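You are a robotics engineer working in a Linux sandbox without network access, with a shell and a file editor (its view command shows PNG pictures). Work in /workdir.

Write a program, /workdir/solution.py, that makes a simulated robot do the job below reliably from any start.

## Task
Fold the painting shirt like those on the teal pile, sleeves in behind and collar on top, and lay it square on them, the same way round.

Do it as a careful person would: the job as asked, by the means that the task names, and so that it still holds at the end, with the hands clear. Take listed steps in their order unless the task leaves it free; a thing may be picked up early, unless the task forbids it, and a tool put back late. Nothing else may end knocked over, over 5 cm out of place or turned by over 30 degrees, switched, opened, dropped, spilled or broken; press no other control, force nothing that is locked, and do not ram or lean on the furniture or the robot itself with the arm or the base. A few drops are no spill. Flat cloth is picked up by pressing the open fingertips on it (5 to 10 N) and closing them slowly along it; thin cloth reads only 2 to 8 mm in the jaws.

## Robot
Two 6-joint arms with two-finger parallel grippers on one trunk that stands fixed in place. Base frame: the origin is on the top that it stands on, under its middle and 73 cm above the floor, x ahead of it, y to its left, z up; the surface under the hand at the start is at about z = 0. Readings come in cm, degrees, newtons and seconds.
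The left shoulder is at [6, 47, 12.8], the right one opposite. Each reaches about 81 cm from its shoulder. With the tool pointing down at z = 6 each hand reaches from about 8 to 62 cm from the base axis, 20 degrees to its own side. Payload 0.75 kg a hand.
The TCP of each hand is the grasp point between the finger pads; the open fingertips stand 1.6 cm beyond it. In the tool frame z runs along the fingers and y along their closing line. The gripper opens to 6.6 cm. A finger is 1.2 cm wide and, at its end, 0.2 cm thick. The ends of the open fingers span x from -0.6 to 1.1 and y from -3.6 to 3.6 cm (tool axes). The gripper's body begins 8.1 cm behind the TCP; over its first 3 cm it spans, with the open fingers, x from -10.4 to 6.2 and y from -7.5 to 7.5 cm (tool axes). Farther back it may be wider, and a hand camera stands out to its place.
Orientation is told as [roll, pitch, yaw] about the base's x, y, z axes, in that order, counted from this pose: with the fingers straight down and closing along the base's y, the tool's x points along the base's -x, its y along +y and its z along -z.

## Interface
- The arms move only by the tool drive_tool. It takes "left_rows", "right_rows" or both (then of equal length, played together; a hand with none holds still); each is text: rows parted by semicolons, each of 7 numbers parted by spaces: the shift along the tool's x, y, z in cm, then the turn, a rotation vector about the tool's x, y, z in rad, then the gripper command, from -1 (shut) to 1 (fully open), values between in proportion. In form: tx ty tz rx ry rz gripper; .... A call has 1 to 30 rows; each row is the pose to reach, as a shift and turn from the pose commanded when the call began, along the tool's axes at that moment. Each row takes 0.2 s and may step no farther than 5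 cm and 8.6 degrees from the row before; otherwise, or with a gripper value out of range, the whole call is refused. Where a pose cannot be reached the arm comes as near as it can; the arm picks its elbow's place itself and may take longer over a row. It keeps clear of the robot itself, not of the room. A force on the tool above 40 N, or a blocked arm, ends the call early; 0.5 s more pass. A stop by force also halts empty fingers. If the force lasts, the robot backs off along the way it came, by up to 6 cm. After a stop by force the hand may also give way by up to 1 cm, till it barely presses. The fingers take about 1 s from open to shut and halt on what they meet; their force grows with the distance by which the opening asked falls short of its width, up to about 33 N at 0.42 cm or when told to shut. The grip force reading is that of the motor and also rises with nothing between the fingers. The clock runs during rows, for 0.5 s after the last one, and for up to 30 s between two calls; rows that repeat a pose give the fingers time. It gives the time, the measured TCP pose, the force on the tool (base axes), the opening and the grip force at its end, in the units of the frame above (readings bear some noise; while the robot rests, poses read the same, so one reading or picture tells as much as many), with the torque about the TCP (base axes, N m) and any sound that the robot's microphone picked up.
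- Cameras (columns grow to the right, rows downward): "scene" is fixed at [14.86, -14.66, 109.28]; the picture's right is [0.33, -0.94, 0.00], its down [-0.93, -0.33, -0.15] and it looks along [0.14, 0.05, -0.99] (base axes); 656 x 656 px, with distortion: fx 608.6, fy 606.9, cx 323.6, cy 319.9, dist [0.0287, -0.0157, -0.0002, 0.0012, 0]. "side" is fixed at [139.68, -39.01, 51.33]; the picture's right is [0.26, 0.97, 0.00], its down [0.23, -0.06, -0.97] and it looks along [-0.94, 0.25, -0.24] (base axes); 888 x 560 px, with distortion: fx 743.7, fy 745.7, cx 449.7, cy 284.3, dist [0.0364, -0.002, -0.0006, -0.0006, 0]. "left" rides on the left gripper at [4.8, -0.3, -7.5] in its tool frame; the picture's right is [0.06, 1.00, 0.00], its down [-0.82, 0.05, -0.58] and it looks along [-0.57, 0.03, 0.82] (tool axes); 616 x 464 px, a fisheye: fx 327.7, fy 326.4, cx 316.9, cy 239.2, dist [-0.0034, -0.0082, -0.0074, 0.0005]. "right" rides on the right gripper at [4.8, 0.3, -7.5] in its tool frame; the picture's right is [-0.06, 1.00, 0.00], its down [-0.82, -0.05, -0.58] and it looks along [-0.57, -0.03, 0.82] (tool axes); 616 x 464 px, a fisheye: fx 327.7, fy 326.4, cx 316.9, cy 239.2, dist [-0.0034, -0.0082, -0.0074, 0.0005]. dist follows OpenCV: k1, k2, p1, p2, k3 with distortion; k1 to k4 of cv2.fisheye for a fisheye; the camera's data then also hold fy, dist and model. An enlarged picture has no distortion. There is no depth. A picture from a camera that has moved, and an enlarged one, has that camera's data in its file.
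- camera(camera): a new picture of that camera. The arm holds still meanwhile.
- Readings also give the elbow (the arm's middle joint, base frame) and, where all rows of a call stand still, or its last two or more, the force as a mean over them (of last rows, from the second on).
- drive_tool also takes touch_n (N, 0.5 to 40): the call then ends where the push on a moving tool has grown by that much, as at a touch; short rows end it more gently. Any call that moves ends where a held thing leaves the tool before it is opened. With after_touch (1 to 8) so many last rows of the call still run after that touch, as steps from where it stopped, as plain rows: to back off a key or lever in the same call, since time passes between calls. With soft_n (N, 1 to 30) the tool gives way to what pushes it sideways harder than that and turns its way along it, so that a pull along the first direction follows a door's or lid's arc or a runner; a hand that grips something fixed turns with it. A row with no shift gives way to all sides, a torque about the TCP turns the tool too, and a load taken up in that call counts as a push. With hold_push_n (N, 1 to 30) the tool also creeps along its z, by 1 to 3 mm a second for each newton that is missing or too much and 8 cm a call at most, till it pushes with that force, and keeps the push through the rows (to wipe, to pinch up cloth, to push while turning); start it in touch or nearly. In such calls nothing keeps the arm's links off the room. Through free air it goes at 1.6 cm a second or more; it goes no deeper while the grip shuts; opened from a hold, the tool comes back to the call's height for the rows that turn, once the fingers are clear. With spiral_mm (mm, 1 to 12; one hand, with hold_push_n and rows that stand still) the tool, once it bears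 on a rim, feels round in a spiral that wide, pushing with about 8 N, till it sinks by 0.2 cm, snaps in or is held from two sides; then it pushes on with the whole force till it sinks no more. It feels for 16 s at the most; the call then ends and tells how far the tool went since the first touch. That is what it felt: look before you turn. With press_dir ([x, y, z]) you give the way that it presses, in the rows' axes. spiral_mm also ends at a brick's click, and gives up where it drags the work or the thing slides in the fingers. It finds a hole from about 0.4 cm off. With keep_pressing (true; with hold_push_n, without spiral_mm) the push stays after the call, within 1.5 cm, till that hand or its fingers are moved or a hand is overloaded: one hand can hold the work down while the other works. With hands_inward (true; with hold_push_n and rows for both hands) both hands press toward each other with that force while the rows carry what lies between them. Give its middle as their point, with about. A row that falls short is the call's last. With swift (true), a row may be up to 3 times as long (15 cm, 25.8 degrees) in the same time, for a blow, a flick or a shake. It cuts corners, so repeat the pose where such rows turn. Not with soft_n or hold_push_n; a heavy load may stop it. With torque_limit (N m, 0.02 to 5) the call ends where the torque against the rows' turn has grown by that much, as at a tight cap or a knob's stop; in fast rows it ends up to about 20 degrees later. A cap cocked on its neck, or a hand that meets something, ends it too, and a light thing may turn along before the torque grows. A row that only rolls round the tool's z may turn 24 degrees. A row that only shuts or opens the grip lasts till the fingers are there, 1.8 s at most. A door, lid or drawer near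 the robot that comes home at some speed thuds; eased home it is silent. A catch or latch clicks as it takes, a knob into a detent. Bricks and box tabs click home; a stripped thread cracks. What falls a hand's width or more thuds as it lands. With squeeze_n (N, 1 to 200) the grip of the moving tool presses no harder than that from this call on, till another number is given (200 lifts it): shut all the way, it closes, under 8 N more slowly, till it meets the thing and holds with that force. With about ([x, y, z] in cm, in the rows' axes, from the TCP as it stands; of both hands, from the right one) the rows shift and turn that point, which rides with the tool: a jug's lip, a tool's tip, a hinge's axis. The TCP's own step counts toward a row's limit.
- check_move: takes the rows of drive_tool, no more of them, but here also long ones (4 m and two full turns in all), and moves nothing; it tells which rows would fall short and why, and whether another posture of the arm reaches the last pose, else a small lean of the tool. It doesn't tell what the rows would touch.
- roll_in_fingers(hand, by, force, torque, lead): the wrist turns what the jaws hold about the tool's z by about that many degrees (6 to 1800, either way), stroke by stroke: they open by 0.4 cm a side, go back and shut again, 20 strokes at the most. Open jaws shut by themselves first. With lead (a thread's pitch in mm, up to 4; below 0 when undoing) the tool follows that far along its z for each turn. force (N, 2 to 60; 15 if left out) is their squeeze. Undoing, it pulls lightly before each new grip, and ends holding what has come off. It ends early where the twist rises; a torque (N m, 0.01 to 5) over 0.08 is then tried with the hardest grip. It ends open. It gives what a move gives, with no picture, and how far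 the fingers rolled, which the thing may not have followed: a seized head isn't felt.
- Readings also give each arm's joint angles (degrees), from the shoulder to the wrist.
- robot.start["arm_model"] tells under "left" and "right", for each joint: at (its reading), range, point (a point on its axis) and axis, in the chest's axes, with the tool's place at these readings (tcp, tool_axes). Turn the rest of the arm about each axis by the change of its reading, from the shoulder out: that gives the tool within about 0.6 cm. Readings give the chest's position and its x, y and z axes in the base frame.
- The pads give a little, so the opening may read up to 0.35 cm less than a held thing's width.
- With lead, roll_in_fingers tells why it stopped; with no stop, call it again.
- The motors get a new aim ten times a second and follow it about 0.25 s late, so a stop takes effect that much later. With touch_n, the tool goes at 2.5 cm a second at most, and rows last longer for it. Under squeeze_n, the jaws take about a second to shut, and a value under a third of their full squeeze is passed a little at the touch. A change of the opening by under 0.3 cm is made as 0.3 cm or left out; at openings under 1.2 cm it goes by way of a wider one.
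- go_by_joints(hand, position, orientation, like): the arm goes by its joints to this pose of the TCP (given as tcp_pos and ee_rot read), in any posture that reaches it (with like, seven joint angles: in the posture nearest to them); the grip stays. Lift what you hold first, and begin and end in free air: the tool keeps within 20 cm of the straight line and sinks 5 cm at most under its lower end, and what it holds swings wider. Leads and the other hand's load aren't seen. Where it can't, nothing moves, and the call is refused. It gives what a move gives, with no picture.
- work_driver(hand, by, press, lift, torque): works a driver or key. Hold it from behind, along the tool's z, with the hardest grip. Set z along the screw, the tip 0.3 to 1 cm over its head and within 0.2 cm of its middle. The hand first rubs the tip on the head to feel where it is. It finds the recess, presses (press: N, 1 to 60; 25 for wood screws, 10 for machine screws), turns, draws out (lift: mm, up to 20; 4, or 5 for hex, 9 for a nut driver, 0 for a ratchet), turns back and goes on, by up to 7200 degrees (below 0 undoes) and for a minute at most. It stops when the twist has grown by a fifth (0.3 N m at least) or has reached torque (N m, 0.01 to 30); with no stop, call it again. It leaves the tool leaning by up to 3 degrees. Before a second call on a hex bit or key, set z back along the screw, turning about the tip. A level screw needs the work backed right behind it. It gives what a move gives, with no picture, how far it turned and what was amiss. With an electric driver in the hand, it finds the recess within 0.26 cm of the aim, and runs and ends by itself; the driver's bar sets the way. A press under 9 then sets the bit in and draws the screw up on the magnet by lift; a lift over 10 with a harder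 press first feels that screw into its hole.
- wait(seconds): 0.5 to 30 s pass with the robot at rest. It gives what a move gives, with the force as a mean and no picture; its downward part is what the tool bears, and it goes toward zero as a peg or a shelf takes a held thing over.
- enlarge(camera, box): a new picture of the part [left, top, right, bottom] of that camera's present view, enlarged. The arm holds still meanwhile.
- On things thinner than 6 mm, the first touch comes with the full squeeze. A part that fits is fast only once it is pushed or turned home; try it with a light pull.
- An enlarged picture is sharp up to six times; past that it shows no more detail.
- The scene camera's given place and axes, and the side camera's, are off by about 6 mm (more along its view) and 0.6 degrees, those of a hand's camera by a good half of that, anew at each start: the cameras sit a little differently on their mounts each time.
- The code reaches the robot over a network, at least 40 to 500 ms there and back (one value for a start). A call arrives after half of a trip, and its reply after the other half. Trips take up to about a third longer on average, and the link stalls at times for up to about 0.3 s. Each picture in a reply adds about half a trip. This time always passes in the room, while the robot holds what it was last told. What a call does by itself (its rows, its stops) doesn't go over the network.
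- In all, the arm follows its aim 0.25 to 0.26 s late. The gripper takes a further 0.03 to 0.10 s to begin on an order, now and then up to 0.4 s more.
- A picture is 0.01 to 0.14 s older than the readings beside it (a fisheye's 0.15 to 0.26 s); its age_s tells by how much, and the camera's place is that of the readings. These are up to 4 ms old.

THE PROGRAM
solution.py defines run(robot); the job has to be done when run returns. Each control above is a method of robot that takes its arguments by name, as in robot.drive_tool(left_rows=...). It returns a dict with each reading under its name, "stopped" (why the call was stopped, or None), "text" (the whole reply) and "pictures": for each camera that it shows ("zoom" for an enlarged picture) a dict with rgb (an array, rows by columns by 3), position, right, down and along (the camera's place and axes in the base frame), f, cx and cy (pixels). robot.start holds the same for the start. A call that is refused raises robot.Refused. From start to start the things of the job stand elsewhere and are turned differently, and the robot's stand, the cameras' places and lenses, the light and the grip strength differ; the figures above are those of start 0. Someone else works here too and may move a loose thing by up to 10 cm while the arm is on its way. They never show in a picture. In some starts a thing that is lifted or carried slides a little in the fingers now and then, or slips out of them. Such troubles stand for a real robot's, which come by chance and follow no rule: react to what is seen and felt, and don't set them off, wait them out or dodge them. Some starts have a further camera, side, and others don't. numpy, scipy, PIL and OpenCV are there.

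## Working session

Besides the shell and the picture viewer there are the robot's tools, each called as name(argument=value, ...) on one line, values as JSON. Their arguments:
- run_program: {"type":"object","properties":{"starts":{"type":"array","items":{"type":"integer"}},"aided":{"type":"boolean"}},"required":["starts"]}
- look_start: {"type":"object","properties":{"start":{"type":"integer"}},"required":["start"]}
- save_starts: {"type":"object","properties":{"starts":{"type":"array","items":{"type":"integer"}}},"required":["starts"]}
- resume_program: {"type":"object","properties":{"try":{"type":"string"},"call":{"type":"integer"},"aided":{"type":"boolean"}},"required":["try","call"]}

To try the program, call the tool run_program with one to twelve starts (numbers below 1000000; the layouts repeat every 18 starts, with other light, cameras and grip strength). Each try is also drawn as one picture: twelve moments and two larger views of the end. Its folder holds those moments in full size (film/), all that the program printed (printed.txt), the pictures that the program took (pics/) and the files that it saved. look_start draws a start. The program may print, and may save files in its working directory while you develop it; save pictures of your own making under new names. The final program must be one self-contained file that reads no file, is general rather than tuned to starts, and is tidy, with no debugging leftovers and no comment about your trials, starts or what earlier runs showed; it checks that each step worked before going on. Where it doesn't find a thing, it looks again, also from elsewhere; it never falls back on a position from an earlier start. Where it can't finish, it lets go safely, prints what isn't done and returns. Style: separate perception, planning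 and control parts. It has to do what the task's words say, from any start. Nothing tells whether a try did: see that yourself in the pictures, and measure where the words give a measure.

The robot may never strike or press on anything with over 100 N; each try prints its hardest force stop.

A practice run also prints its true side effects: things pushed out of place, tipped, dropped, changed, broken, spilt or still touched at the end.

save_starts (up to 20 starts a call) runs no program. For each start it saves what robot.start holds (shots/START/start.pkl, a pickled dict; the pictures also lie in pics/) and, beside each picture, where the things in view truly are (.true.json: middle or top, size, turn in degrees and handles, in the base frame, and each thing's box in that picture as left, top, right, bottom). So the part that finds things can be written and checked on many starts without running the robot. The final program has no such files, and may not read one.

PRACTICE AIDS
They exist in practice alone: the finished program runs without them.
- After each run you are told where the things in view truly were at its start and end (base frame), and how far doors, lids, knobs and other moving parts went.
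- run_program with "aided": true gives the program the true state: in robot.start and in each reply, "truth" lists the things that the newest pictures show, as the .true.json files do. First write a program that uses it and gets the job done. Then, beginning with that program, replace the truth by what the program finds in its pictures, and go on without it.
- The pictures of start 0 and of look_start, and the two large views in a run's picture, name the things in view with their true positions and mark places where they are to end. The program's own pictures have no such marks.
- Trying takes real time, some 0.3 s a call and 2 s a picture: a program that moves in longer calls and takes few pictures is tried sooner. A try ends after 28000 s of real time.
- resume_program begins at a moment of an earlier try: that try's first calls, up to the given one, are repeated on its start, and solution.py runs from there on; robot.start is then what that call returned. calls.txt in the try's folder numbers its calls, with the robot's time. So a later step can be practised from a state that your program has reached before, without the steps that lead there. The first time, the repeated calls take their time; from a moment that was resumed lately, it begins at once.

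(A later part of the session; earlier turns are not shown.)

```bash
cd /workdir; cat dev/s5_job.py; cat dev/dbg.py dev/exp.py dev/build.sh
```

```text
# ---------------------------------------------------------------------------
# Control: looking
# ---------------------------------------------------------------------------

class Eyes:
    """Takes top views with the scene camera, and with the hands' cameras where that one doesn't see."""

    SHOWN_TIPS = ({"left": (42.0, 16.0, 14.0), "right": (23.0, -5.0, 14.0)},
                  {"left": (23.0, 8.0, 14.0), "right": (44.0, -6.0, 14.0)})
    SEARCH = ((30.0, -20.0), (32.0, 45.0), (30.0, 15.0), (12.0, -15.0), (12.0, 18.0))

    def __init__(self, robot, arms):
        self.robot, self.arms = robot, arms
        self.error = np.zeros(6)

    def picture(self, camera):
        return self.robot.camera(camera=camera)["pictures"][camera]

    def calibrate(self):
        """Shows the scene camera the fingertips, to learn how it sits."""
        tips, pixels = [], []
        self.arms.set_jaws(HANDS, 0.0)
        for places in self.SHOWN_TIPS:
            for hand, tip in places.items():
                way = outward(hand, tip)
                self.arms.go(hand, hand_pose(hand, tip, bearing(way), 70.0 * way))
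            camera = self.picture("scene")
            for pose in map(self.arms.pose, HANDS):
                tip = pose.tip + 0.25 * pose.axes[:, 0]
                pixel = find_fingertip(camera, tip, pose.axes[:, 2])
                if pixel is not None:
                    tips.append(tip)
                    pixels.append(pixel)
            self.arms.park()
        if tips:
            self.error = mounting_error(camera, np.array(tips), np.array(pixels))
        self.arms.set_jaws(HANDS, FULL_OPENING)

    def glance(self, z):
        return TopView.of(adjusted(self.picture("scene"), self.error), z)

    def from_above(self, z):
        self.arms.park()
        return self.glance(z)

    def from_hand(self, view, target, z):
        """The view with its gaps around the target filled in by the nearer hand's camera."""
        hand = "left" if target[1] > 8.0 else "right"
        pose = viewing_pose(hand, target)
        if pose is None:
            return view
        self.arms.go(hand, pose)
        self.arms.set_jaws([hand], FULL_OPENING)
        camera = self.picture(hand)
        self.arms.park()
        return view.filled_in(TopView.of(matched(camera, view, z), z))

    def shirt(self, pile, z=0.5):
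        """A view that shows the whole shirt, and its mask."""
        view, search = self.from_above(z), iter(self.SEARCH)
        for _ in range(2):
            while view.shirt(pile) is None:
                target = next(search, None)
                if target is None:
                    raise Setback("the shirt is nowhere to be seen")
                view = self.from_hand(view, target, z)
            gap = view.cut_off(view.shirt(pile))
            if len(gap) < 12:
                break
            view = self.from_hand(view, gap.mean(axis=0), z)
        return view, view.shirt(pile)

    def aim_at(self, poses, mask, z=0.3):
        """Brings the hands close over the poses, and lets their own cameras tell where the cloth's edge is."""
        self.arms.hover(poses, self.arms.LOOK_HEIGHT)
        for hand, pose in poses.items():
            self.arms.register(hand, edge_shift(self.picture(hand), mask, pose.tip[:2], z))

    def stack(self, near=None, z=PILE_TOP):
        """The place of the topmost folded shirt, or None."""
        view = self.from_above(z)
        for target in ([] if near is None else [near.origin]) + [self.SEARCH[1], self.SEARCH[2], None]:
            place = find_stack(view, near)
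            if target is None or (place is not None and whole_flower(view, place)):
                return place
            view = self.from_hand(view, target if place is None else place.origin, z)


# ---------------------------------------------------------------------------
# The job
# ---------------------------------------------------------------------------

def worst(faults):
    name = max(faults, key=faults.get)
    return name, faults[name]


def check(faults, what):
    name, share = worst(faults)
    if share > 1.0:
        raise Setback(f"{what}: {name}")


class Job:
    ATTEMPTS = 4
    SPREADING_MOVES = 12

    def __init__(self, robot):
        self.arms = Arms(robot)
        self.eyes = Eyes(robot, self.arms)
        self.pile = None
        self.pile_home = None

    def run(self):
        self.arms.park()
        self.eyes.calibrate()
        self.pile = self.eyes.stack()
        if self.pile is None:
            raise Setback("the pile is nowhere to be seen")
        for _ in range(self.ATTEMPTS):
            try:
                self.fold()
                break
            except Setback as setback:
                print(f"Folding anew: {setback}")
                self.let_go()
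        self.retried(self.turn_packet)
        self.dock_pile()
        self.retried(self.lay_on_pile)
        self.return_pile()

    def fold(self):
        place = self.spread_out()
        place = self.retried(self.fold_side, place, "left", ())
        place = self.retried(self.fold_side, place, "right", (1,))
        self.retried(self.fold_in_half, place)
        packet, _ = self.packet()
        check({**packet.faults, "length": abs(packet.half[0] - packet.flower[0] - PILE_HALF[0] + PILE_FLOWER) / 2.0},
              "the packet isn't neat")

    def retried(self, step, *arguments):
        """Does the step, anew if its pinch takes no cloth."""
        for _ in range(3):
            try:
                return step(*arguments)
            except Missed:
                self.let_go()
        raise Setback("the jaws take no cloth")

    def let_go(self):
        """Sets down whatever is held and lifts the open hands."""
        for step in (self.set_down, self.lift_off):
            try:
                step()
            except Setback as setback:
                print(f"While letting go: {setback}")

    def set_down(self):
        """Lowers cloth that hangs from the hands, drawing it out on the table."""
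        held = [hand for hand in HANDS if self.arms.holds(hand) and self.arms.pose(hand).tip[2] > 14.0]
        if len(held) == 1:
            self.lift_off([OTHER[held[0]]])
            self.arms.park([OTHER[held[0]]])
        if held:
            start = 14.0 if len(held) == 2 else -8.0
            self.arms.follow({hand: [hand_pose(hand, point, -90.0 * SIDE[hand]) for point in (
                (38.0, SIDE[hand] * start, min(self.arms.pose(hand).tip[2], 36.0)), (24.0, SIDE[hand] * 15.0, 2.0))]
                for hand in held})

    def lift_off(self, hands=HANDS):
        self.arms.set_jaws(hands, 4.0, 2)
        low = [hand for hand in hands if self.arms.aim[hand].tip[2] < 13.0]
        if low:
            self.arms.move({hand: self.arms.aim[hand].shifted([0, 0, 9.0]) for hand in low}, step=2.5)

    def pinch(self, pinches, mask, z=0.3, least=0.15):
        self.eyes.aim_at({hand: pinch.pose for hand, pinch in pinches.items()}, mask, z)
        return self.arms.pinch(pinches, least)

    def look(self, z=0.5):
        """A view and the shirt's mask in it; the pile is sought anew if it isn't where it was."""
        view, mask = self.eyes.shirt(self.pile, z)
        if pile_moved(view, self.pile):
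            self.pile = self.eyes.stack(self.pile) or self.pile
            view, mask = self.eyes.shirt(self.pile, z)
        return view, mask

    def spread_out(self):
        """Gets the shirt to lie open and face down, with its collar toward the robot; returns its place."""
        laid, tried = False, set()
        for _ in range(self.SPREADING_MOVES):
            view, mask = self.look()
            neckline = find_neckline(mask)
            spread = find_spread(view, mask, neckline, laid)
            reaches = {side: clean_shoulder(view, neckline, side) for side in (1, -1)}
            if spread is not None:
                if lengthwise(spread.place) and worst(open_faults(view, spread))[1] < 1.0:
                    return spread.place
                if neckline.misfit > 0.28:
                    neckline = Neckline(spread.place, 0.0, neckline.edge)
                reaches = {side: neckline.reach(side) for side in (1, -1)}
            try:
                if spread is not None and lengthwise(spread.place) and self.free_sleeves(spread, reaches, tried):
                    continue
                laid, tried = False, set()
                if neckline.misfit < 0.3:
                    self.lay_out(mask, neckline, reaches)
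                    laid = True
                else:
                    self.draw_apart(mask, *outer_tips(mask)[0])
            except Setback as setback:
                print(f"Spreading anew: {setback}")
                self.let_go()
        raise Setback("the shirt doesn't lie open")

    def free_sleeves(self, spread, reaches, tried):
        """Tries the next remedy for sleeves that lie on or under the body; returns whether there was one to try."""
        short = sorted((side for side in (1, -1) if reaches[side] < 14.5), key=reaches.get)
        remedies = [side for side in short if side not in tried]
        if short and "brush" not in tried and (len(short) == 2 or not remedies):
            tried.add("brush")
            self.brush(spread)
        elif remedies:
            tried.add(remedies[0])
            self.slide_shirt(spread, Place(np.array([7.0, -9.0 * remedies[0]]), 0.0), ())
        else:
            return False
        return True

    def brush(self, spread):
        self.arms.slide(brush_paths(spread.place), jaws=5.0)

    def draw_apart(self, mask, tip, out):
        """Drags the heap to the right by a tip, which brings out the shoulders."""
        hand = "right" if np.linalg.norm(tip - SHOULDER["right"][:2]) < 60.0 else "left"
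        grip = self.pinch({hand: edge_pinch(hand, tip, out, 3.0, 5.0)}, mask)[hand]
        end = min(-19.0, tip[1] - 20.0)
        yaw = grip.yaw + np.clip(wrapped(-90.0 - bearing(out)), -60.0, 60.0) if hand == "right" else -80.0
        self.arms.follow({hand: [hand_pose(hand, at_height(grip.tip, 6.0), grip.yaw, grip.lean)]
                          + [hand_pose(hand, point, yaw) for point in
                             ((28.0, tip[1] - 12.0, 7.0), (28.0, end + 2.0, 5.0), (28.0, end, 1.5))]})
        self.arms.release({hand: [0.0, -1.0]}, opening=4.0, rise=10.0)

    def lay_out(self, mask, neckline, reaches):
        """Lifts the shirt by its shoulders and lays it down again."""
        pinches, holds = shoulder_pinches(neckline, reaches)
        grips = self.pinch(pinches, mask, least=0.205)
        corners = self.pile.points(PILE_HALF * [[-1, -1], [0, -1]])
        middle = np.clip(corners[:, 1].min() - 29.0, -3.0, 0.0)
        self.arms.follow({hand: [hand_pose(hand, at_height(grips[hand].tip, 8.0), grips[hand].yaw, grips[hand].lean)]
                          + path for hand, path in lay_paths(holds, middle, LIFT).items()})
        self.arms.check_grips(HANDS)
        self.arms.follow(lay_paths(holds, middle, SWING + LANDING), step=3.0)
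        self.arms.release({hand: [-3.0, 2.4 * SIDE[hand]] for hand in HANDS}, opening=2.6)

    def locate(self, heading, folded):
        spread = fit_shirt(*self.look(), (heading - 12.0, heading + 12.0), folded)
        for side in folded:
            check(side_fold_faults(spread, side), "the first side isn't folded well")
        return spread

    def slide_shirt(self, spread, goal, folded):
        self.arms.slide(slide_paths(spread, goal, folded))

    def held_place(self, goal, folded):
        """Where the shirt has got to in a pull; it trails the hands by the slack that its sleeve had."""
        view = self.eyes.glance(0.5)
        mask = view.cloth & polygon_mask(goal.points([(-5.0, -30.0), (-5.0, 30.0), (50.0, 22.0), (50.0, -22.0)]))
        place = fit_shirt(view, mask & (outside(self.pile, PILE_HALF, GRID) > 2.2), (goal.heading,), folded).place
        return place if np.all(np.less(place.differs(goal), (7.0, 12.0))) else goal

    def fold_side(self, place, own, folded):
        """Folds the own hand's side in, given which sides are folded already; returns the shirt's new place."""
        spread, start, goal = self.locate(place.heading, folded), working_place(own, 9.0), folding_place(own)
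        for _ in range(2):
            if max(np.linalg.norm(spread.place.point(ahead) - start.point(ahead)) for ahead in (0.0, HEM_GRIP)) > 3.0:
                self.slide_shirt(spread, start, folded)
                spread = self.locate(start.heading, folded)
        grips = self.pinch(side_pinches(spread, own), spread.mask, 0.5)
        paths = pull_paths(spread.place, goal, grips)
        self.arms.follow(paths, step=2.0)
        if not all(map(self.arms.holds, HANDS)):
            raise Missed("the side has slipped out of the jaws")
        place = self.held_place(goal, folded)
        self.arms.arrive(side_fold_paths(place, own, {hand: path[-1] for hand, path in paths.items()}), step=2.5)
        self.arms.check_grips(HANDS)
        self.arms.release({own: [0.0, -2.0 * SIDE[own]] @ place.axes,
                           OTHER[own]: [0.0, -HEM_STROKE * SIDE[own]] @ place.axes})
        return place

    def fold_in_half(self, place):
        strip = fit_strip(Spread(place, self.look()[1]))
        check(strip_faults(strip), "the sides aren't folded well")
        grips = self.pinch(collar_pinches(strip), strip.mask, least=0.28)
        self.arms.arrive(half_fold_paths(strip, grips), step=2.5)
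        self.arms.check_grips(HANDS)
        self.arms.release({hand: 3.0 * direction(strip.place.heading + 0.7 * COLLAR_SLANT * SIDE[hand]) for hand in HANDS})

    def packet(self):
        view, mask = self.look(1.5)
        packet = fit_packet(view, mask)
        if packet is None:
            raise Setback("the flower isn't on top")
        return packet, mask

    def turn_packet(self):
        packet, mask = self.packet()
        grip = self.pinch({"right": tow_pinch(packet)}, mask, 1.5, 0.25)["right"]
        self.arms.arrive({"right": tow_path(packet, grip)}, step=2.5)
        self.arms.check_grips(["right"])
        self.arms.release_edge(["right"], direction(TOWED.heading + TOW_LAG))

    def push(self, push):
        """Pushes the lowest shirt of the pile, with the fingertips just clear of the table."""
        hand, path = push.path()
        table = self.arms.feel_table(hand, path[0])
        if table is not None:
            path = [pose.shifted([0, 0, table + PUSH_CLEARANCE - PUSH_HEIGHT]) for pose in path]
        self.arms.hover({hand: path[0]}, 0.0)
        self.arms.follow({hand: path[1:]}, step=1.2)
        self.arms.move({hand: path[-1].shifted([0, 0, 11.0])})

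    def slide_pile(self, goals, arrived, find, cloth=()):
        """Pushes the pile till it has arrived; find tells where it is, given where it should be."""
        bounds = np.maximum([DOCK_FARTHEST[0], 42.0], self.pile_home.origin + 1.5)
        for _ in range(9):
            if arrived(self.pile):
                return
            pushes = plan_pushes(self.pile, goals, bounds, cloth)
            if pushes is None:
                raise Setback("there is no way to slide the pile")
            push = pushes[0].first_part()
            try:
                self.push(push)
                self.pile = find(push.place()) or push.place()
            except Setback as setback:
                print(f"Pushing anew: {setback}")
                self.let_go()
                self.pile = find(push.place(0.5)) or self.pile
        raise Setback("the pile doesn't go where it is pushed")

    def dock_pile(self):
        packet, mask = self.packet()
        self.pile = self.pile_home = self.eyes.stack(self.pile) or self.pile
        self.slide_pile(dock_goals(packet), lambda pile: docked(pile, packet), self.eyes.stack, outline(mask)[::4])

    def lay_on_pile(self):
        packet, mask = self.packet()
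        grips = self.pinch(corner_pinches(packet), mask, 1.5, 0.25)
        self.arms.arrive(climb_paths(packet, grips, self.pile), step=2.0)
        self.arms.check_grips(HANDS)
        self.arms.release_edge(HANDS, direction(self.pile.heading))

    def whole_stack(self, near):
        return fit_box(self.eyes.shirt(None, PILE_TOP)[1], near.heading).place

    def return_pile(self):
        self.pile = self.whole_stack(self.pile)
        self.slide_pile(goals_near(self.pile_home),
                        lambda place: np.all(np.less(place.differs(self.pile_home), (3.0, 15.0))), self.whole_stack)


def run(robot):
    Job(robot).run()
# ---- dev only
import time, json, traceback, pickle
_LIMIT=2700; _T0 = time.time(); _S={'n':0,'im':None,'cams':[],'truth':{}}
def LOG(*a):
    with open('log.txt','a') as f: f.write(' '.join(map(str,a))+'\n')
def F(v,n=1): return str(np.round(np.asarray(v,float),n).tolist()).replace(' ','')
def FD(d): return ' '.join('%s %.2f'%kv for kv in d.items())
def PL(p): return 'None' if p is None else F([*p.origin,p.heading])
def after(owner,name,fn,before=None):
    g=globals(); f=g[name] if owner is None else getattr(owner,name)
    def w(*a,**k):
        if before: before(*a,**k)
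        r=f(*a,**k); fn(r,*a,**k); return r
    if owner is None: g[name]=w
    else: setattr(owner,name,w)
def _drive(t,self,steps,**o):
    LOG('    drive #%d t%.1f n%d'%(_S['n'],self.reading['time'],len(next(iter(steps.values())))),o.get('hold_push_n',''),*['%s tip%s err%s F%s o%.2f'%(h[0],F(self.pose(h).tip),F(self.pose(h).position-s[-1][0].position),F(self.reading[h+'_contact_force'],0),self.opening(h)) for h,s in steps.items()],self.reading['stopped'] or '',*[l for l in self.reading['text'].splitlines() if 'out of reach' in l])
after(Arms,'drive',_drive)
after(Arms,'go',lambda r,s,h,p: s.reading['stopped'] and LOG('  GO stopped',h,F(p.tip),s.reading['stopped']))
def _ortho(cam,z):
    px=project(cam,lifted(GRID,z)); im=cv2.remap(np.ascontiguousarray(cam['rgb'][...,::-1]),px[...,0].astype('f4'),px[...,1].astype('f4'),cv2.INTER_LINEAR); im[~in_picture(cam,px)]=0; return im
_of=TopView.of.__func__
def _of2(cls,cam,z):
    im=_ortho(cam,z)
    if cam.get('model')=='fisheye': g=_S['im'].sum(2)==0; _S['im'][g]=im[g]
    else: _S['im']=im; _S['name']='v%03d_%s.png'%(_S['n'],_S.get('step','')); _S['marks']=[]
    _save(); return _of(cls,cam,z)
TopView.of=classmethod(_of2)
def _save():
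    im=cv2.resize(_S['im'],None,fx=2,fy=2)
    for P,c in _S['marks']:
        q=((np.atleast_2d(P)-CORNER)/CELL*2+0.5)[:,::-1].round().astype(np.int32)
        cv2.polylines(im,[q],False,c,1) if len(q)>1 else cv2.circle(im,tuple(int(v) for v in q[0]),2,c,-1)
    cv2.imwrite(_S['name'],im[::-1,::-1])
def MARK(P,c=(0,0,255)):
    if _S['im'] is not None: _S['marks'].append((np.asarray(P,float),c)); _save()
def RECT(p,h,c=(0,0,255)): MARK(p.points(h*np.array([[1,1],[1,-1],[-1,-1],[-1,1],[1,1]])),c)
def TP(): return [F([*t['centre'][:2],t['yaw']-90]) for k,t in sorted(_S['truth'].items()) if 'folded' in k]
def TS():
    t=_S['truth'].get('teal painting shirt'); return '' if not t else 'true mid%s corners%s neck%s top%s open%s'%(F(t['centre']),F(t['own_corners']),F(t['neck']),t['top_z'],t['lies_open'])
after(None,'mounting_error',lambda r,c,t,p: LOG('calib',len(t),F(r,2),'raw',F(p-project(c,t)),'res',F(p-project(adjusted(c,r),t))))
after(None,'matched',lambda r,c,v,z: LOG('  wrist shift',F(r['position']-c['position']),'turn %.1f'%np.degrees(np.arccos(min(1,np.dot(unit(r['along']),unit(c['along'])))))))
after(Eyes,'stack',lambda r,*a,**k: (LOG('stack',PL(r),'true',TP()),r and RECT(r,PILE_HALF)))
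after(Eyes,'shirt',lambda r,*a,**k: LOG('look #%d area %.0f'%(_S['n'],area(r[1])),TS()))
after(None,'find_neckline',lambda r,*a,**k: LOG('neck',PL(r.place),'%.2f'%r.misfit))
def _shift(r,cam,mask,around,z):
    LOG('  shift',F(r,2)); st=np.arange(7,-7,-0.07); near=np.stack(np.meshgrid(st,st,indexing='ij'),-1); px=project(cam,lifted(around+near,z))
    im=cv2.remap(np.ascontiguousarray(cam['rgb'][...,::-1]),px[...,0].astype('f4'),px[...,1].astype('f4'),cv2.INTER_LINEAR); im[~in_picture(cam,px)]//=2
    for d,c in ((0*r,(255,0,0)),(r,(0,0,255))):
        m=(sample(mask,around+near-d)>0.5).astype('u1'); im[cv2.dilate(m,np.ones((2,2),'u1'))>m]=c
    cv2.imwrite('w%03d_%s.png'%(_S['n'],_S.get('step','')),im)
after(None,'edge_shift',_shift)
after(None,'open_faults',lambda r,v,s: LOG('OPEN',FD(r)))
after(None,'fit_shirt',lambda r,v,m,h,f=(): (LOG('FIT',PL(r.place),'cuffs',F([r.cuff(1),r.cuff(-1)])),MARK(r.place.points(WHOLE_SHIRT),(0,200,255))))
def _edges(s): return ' '.join(F([s.side(d,a) for a in (5,10,16,22,28,34,40)]) for d in (1,-1))
after(None,'side_fold_faults',lambda r,s,d: LOG('SIDE',FD(r),_edges(s)))
after(None,'strip_faults',lambda r,s: (LOG('STRIP',PL(s.place),FD(r),_edges(s)),MARK(s.place.points([(0,0),(42.9,0)]))))
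after(None,'fit_packet',lambda p,v,m: p and (LOG('PACKET',PL(p.place),F(2*p.half),'flower',F(p.flower),FD(p.faults)),RECT(p.place,p.half,(255,0,255))))
after(Arms,'feel_table',lambda r,s,h,p: LOG('  table',h,r and round(r,2),F(s.pose(h).tip),F(p.lean,0)))
after(None,'pile_moved',lambda r,v,p: r and LOG('PILE MOVED?'))
after(None,'find_spread',lambda r,*a: r and LOG('SPREAD',PL(r.place)))
after(None,'shoulder_pinches',lambda r,n,re: LOG('REACHES',re[1],re[-1]))
after(Job,'held_place',lambda r,s,g,f: LOG('HELD',PL(r),'goal',PL(g),TS()))
_print=print
def print(*a): LOG('PRINT',*a); _print(*a)
after(None,'plan_pushes',lambda r,*a,**k: LOG('pushes',r and ' | '.join('%s w%d s%d l%.0f t%.0f c%.1f ->%s'%(p.pusher()[0][0]+str(int(p.pusher()[1])),wrapped(p.way-p.slant),p.slant,p.length,p.turn,p.contact,PL(p.place())) for p in r)))
after(Arms,'take_hold',lambda g,s,h,p,**k: LOG('  pinched','%s%s want%s lean%s o%.2f'%(h[0],F(g.tip),F(p.spot),F(p.pose.lean,0),s.opening(h))))
after(None,'fit_box',lambda r,m,g: (LOG('box',PL(r.place),F(2*r.half),'out %.1f'%r.sticking_out,TP()),RECT(r.place,r.half)))
after(Arms,'pinch',lambda *a,**k: None,lambda s,p,*a,**k: [MARK([q.spot,q.spot+q.out*q.opening],(255,0,0)) for q in p.values()])
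def _step(n):
    def b(s,*a,**k): _S['step']=n; LOG('==',n,'#%d t%.0f real %.0f'%(_S['n'],s.arms.reading['time'],time.time()-_T0))
    after(Job,n,lambda *a,**k: None,b)
for _n in STEPS if 'STEPS' in globals() else ('spread_out','brush','draw_apart','lay_out','fold_side','slide_shirt','let_go','fold_in_half','turn_packet','dock_pile','lay_on_pile','return_pile'):
    if hasattr(Job,_n): _step(_n)
def REL():
    t=_S['truth'].get('teal painting shirt'); p=_S['truth'].get('folded teal shirtTrue')
    if not t or not p: return ''
    P=Place(np.array(p['centre'][:2]),p['yaw']-90); L=lambda q: F(P.local(np.array(q)[...,:2]))
    return 'REL mid%s hem%s cuffs%s neck%s top%s'%(L(t['centre']),L(t['own_corners'][:2]),L(t['own_corners'][2:]),L(t['neck']),t['top_z'])
def _above(s,name):
    s.arms.park(); h='left' if s.pile.origin[1]>8 else 'right'; s.arms.go(h,viewing_pose(h,s.pile.origin)); s.arms.set_jaws([h],6.6); c=s.eyes.picture(h); s.arms.park(); 'side' in s.eyes.robot.start['pictures'] and s.eyes.picture('side')
    _S['im']=_ortho(c,6.0); _S['name']='v%03d_%s.png'%(_S['n'],name); _S['marks']=[]; _save(); LOG(name,REL())
after(Job,'return_pile',lambda r,s: _above(s,'final'),lambda s: _above(s,'laid'))
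class Spy:
    def __init__(s,r): s._r=r; s.start=r.start; s.Refused=r.Refused
    def __getattr__(s,k):
        f=getattr(s._r,k)
        def g(**kw):
            if time.time()-_T0>_LIMIT: raise KeyboardInterrupt
            r=f(**kw); _S['n']+=1
            for t in r.get('truth') or []: _S['truth'][t['name']+(str(t['centre'][2]>2) if 'folded' in t['name'] else '')]=t
            return r
        return g
_run=run
def run(robot):
    robot=Spy(robot)
    try: experiment(robot) if 'experiment' in globals() else _run(robot)
    except BaseException as e:
        LOG(traceback.format_exc()); print('EXC',repr(e)[:200])
    LOG('END #%d real %.0f'%(_S['n'],time.time()-_T0))
import os
_FP={0: [14.86, -14.66, 109.28], 1: [-0.96, -0.22, 110.61], 2: [11.9, 16.52, 116.32], 3: [-7.65, 8.43, 136.4], 4: [-2.18, 5.75, 107.18], 5: [-3.74, 10.3, 106.59], 6: [16.48, 12.44, 114.14], 7: [8.49, 17.46, 88.36], 8: [-5.85, 14.39, 105.68], 9: [-8.29, -11.41, 103.61], 10: [-0.38, 0.68, 113.34], 11: [6.02, 8.12, 89.16], 12: [-3.02, 6.51, 105.41], 13: [-4.51, 3.42, 109.61], 14: [-7.17, 11.01, 144.82], 15: [6.53, 20.49, 88.11], 16: [-4.22, 19.62, 105.92], 17: [14.99, -0.91, 113.63]}
def START(robot):
    p=np.array(robot.start['pictures']['scene']['position'])
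    k=min(_FP,key=lambda k:np.linalg.norm(p-_FP[k])); return k if np.linalg.norm(p-_FP[k])<0.02 else -1
def experiment(robot):
    s=START(robot); g=globals()
    g['COLLAR_SLANT'],g['COLLAR_INSIDE']=[(25.,(3.6,2.8)),(36.,(3.2,2.0)),(52.,(3.0,2.4))][s%3]
    g['COLLAR_ARC']=[0.4,0.25][(s//3)%2]
    LOG('VARIANT',s,COLLAR_SLANT,COLLAR_INSIDE,COLLAR_ARC); _run(robot)
#!/bin/bash
# build.sh expfile : solution.py = parts + debug + experiment
cd /workdir; cat dev/s[0-9]_*.py dev/dbg.py $1 > solution.py; python3 -m py_compile solution.py && date
```

```bash
cd /workdir; cat dev/smoke.py dev/lg.sh dev/b.py
```

```text
"""smoke.py [start]: runs solution.py against a kinematic mock that always shows the start pictures"""
import sys,os,pickle,runpy,numpy as np,copy
from scipy.spatial.transform import Rotation as R
s=sys.argv[1] if len(sys.argv)>1 else '4'
os.makedirs('/tmp/smoke',exist_ok=True); os.chdir('/tmp/smoke'); os.system('rm -f /tmp/smoke/*')
D=np.diag([-1.,1,-1])
class Robot:
    class Refused(Exception): pass
    def __init__(s,st): s.start=st; s.st=copy.copy(st); s.n=0
    def _r(s):
        s.n+=1
        if s.n>int(os.environ.get('N',45)): raise KeyboardInterrupt
        s.st['time']=s.st.get('time',0)+1; s.st['stopped']=None; s.st['text']=''; return copy.copy(s.st)
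    def camera(s,camera): return {'pictures':{camera:s.start['pictures'][camera]}}
    def wait(s,seconds): return s._r()
    def go_by_joints(s,hand,position,orientation,like=None):
        s.st[hand+'_tcp_pos']=np.array(position); s.st[hand+'_ee_rot']=np.array(orientation); return s._r()
    def drive_tool(s,**k):
        for h in('left','right'):
            if h+'_rows' in k:
                r=np.array([[float(v) for v in row.split()] for row in k[h+'_rows'].split(';')]); A=R.from_euler('xyz',s.st[h+'_ee_rot'],degrees=True).as_matrix()@D
                d=np.diff(np.vstack([np.zeros(7),r]),axis=0); assert np.linalg.norm(d[:,:3],axis=1).max()<=5 and len(r)<=30 and np.abs(r[:,6]).max()<=1
                s.st[h+'_tcp_pos']=s.st[h+'_tcp_pos']+A@r[-1,:3]; s.st[h+'_ee_rot']=R.from_matrix(A@R.from_rotvec(r[-1,3:6]).as_matrix()@D).as_euler('xyz',degrees=True); s.st[h+'_opening']=max((r[-1,6]+1)*3.3,0.35)
        return s._r()
runpy.run_path('/workdir/solution.py')['run'](Robot(pickle.load(open(f'/workdir/shots/{s}/start.pkl','rb'))))
if os.path.exists('log.txt'): os.system("grep -v 'drive #' log.txt | cut -c1-150 | tail -%s"%os.environ.get('T',8))
#!/bin/bash
# lg.sh RUN from-pattern starts...
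r=$1; p=$2; shift; shift
for s in "$@"; do echo "### $s"; sed -n "/$p/,\$p" /workdir/runs/${r}_start$s/log.txt | grep -v "drive #\|calib\|wrist shift\|^look\|^  File\|^    \|^Traceback\|^$" | sed 's/ real [0-9]*//' | cut -c1-${W:-170}; done
"""b.py RUN pattern [index] [box]: montage of one top view per start of a batch -> dev/m1.png"""
import sys,glob,cv2,numpy as np,os,re
run,pat=sys.argv[1],sys.argv[2]; idx=int(sys.argv[3]) if len(sys.argv)>3 else -1
x0,x1,y0,y1=[float(v) for v in os.environ.get('B','0,58,-34,42').split(',')]; k=float(os.environ.get('S',0.62)); C=int(os.environ.get('C',4))
only=os.environ.get('ONLY'); ims=[]
for d in sorted(glob.glob('/workdir/runs/%s_start*'%run),key=lambda d:int(re.findall(r'start(\d+)',d)[0])):
    s=re.findall(r'start(\d+)',d)[0]
    if only and s not in only.split(','): continue
    f=sorted(glob.glob(d+'/v*%s*.png'%pat))
    try: fs=f if idx==99 else [f[idx]]
    except IndexError: continue
    for f in fs:
        im=cv2.imread(f); H,W=im.shape[:2]
        im=im[int(H-(x1+8)*8):int(H-(x0+8)*8),int(W-(y1+50)*8):int(W-(y0+50)*8)]; im=cv2.resize(im,None,fx=k,fy=k,interpolation=cv2.INTER_AREA)
        cv2.putText(im,s+' '+os.path.basename(f)[:-4],(3,14),0,0.45,(255,255,255),2); cv2.putText(im,s+' '+os.path.basename(f)[:-4],(3,14),0,0.45,(0,0,0),1); ims.append(im)
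while len(ims)%C: ims.append(0*ims[0])
cv2.imwrite('/workdir/dev/m1.png',np.vstack([np.hstack(ims[i:i+C]) for i in range(0,len(ims),C)]))
```

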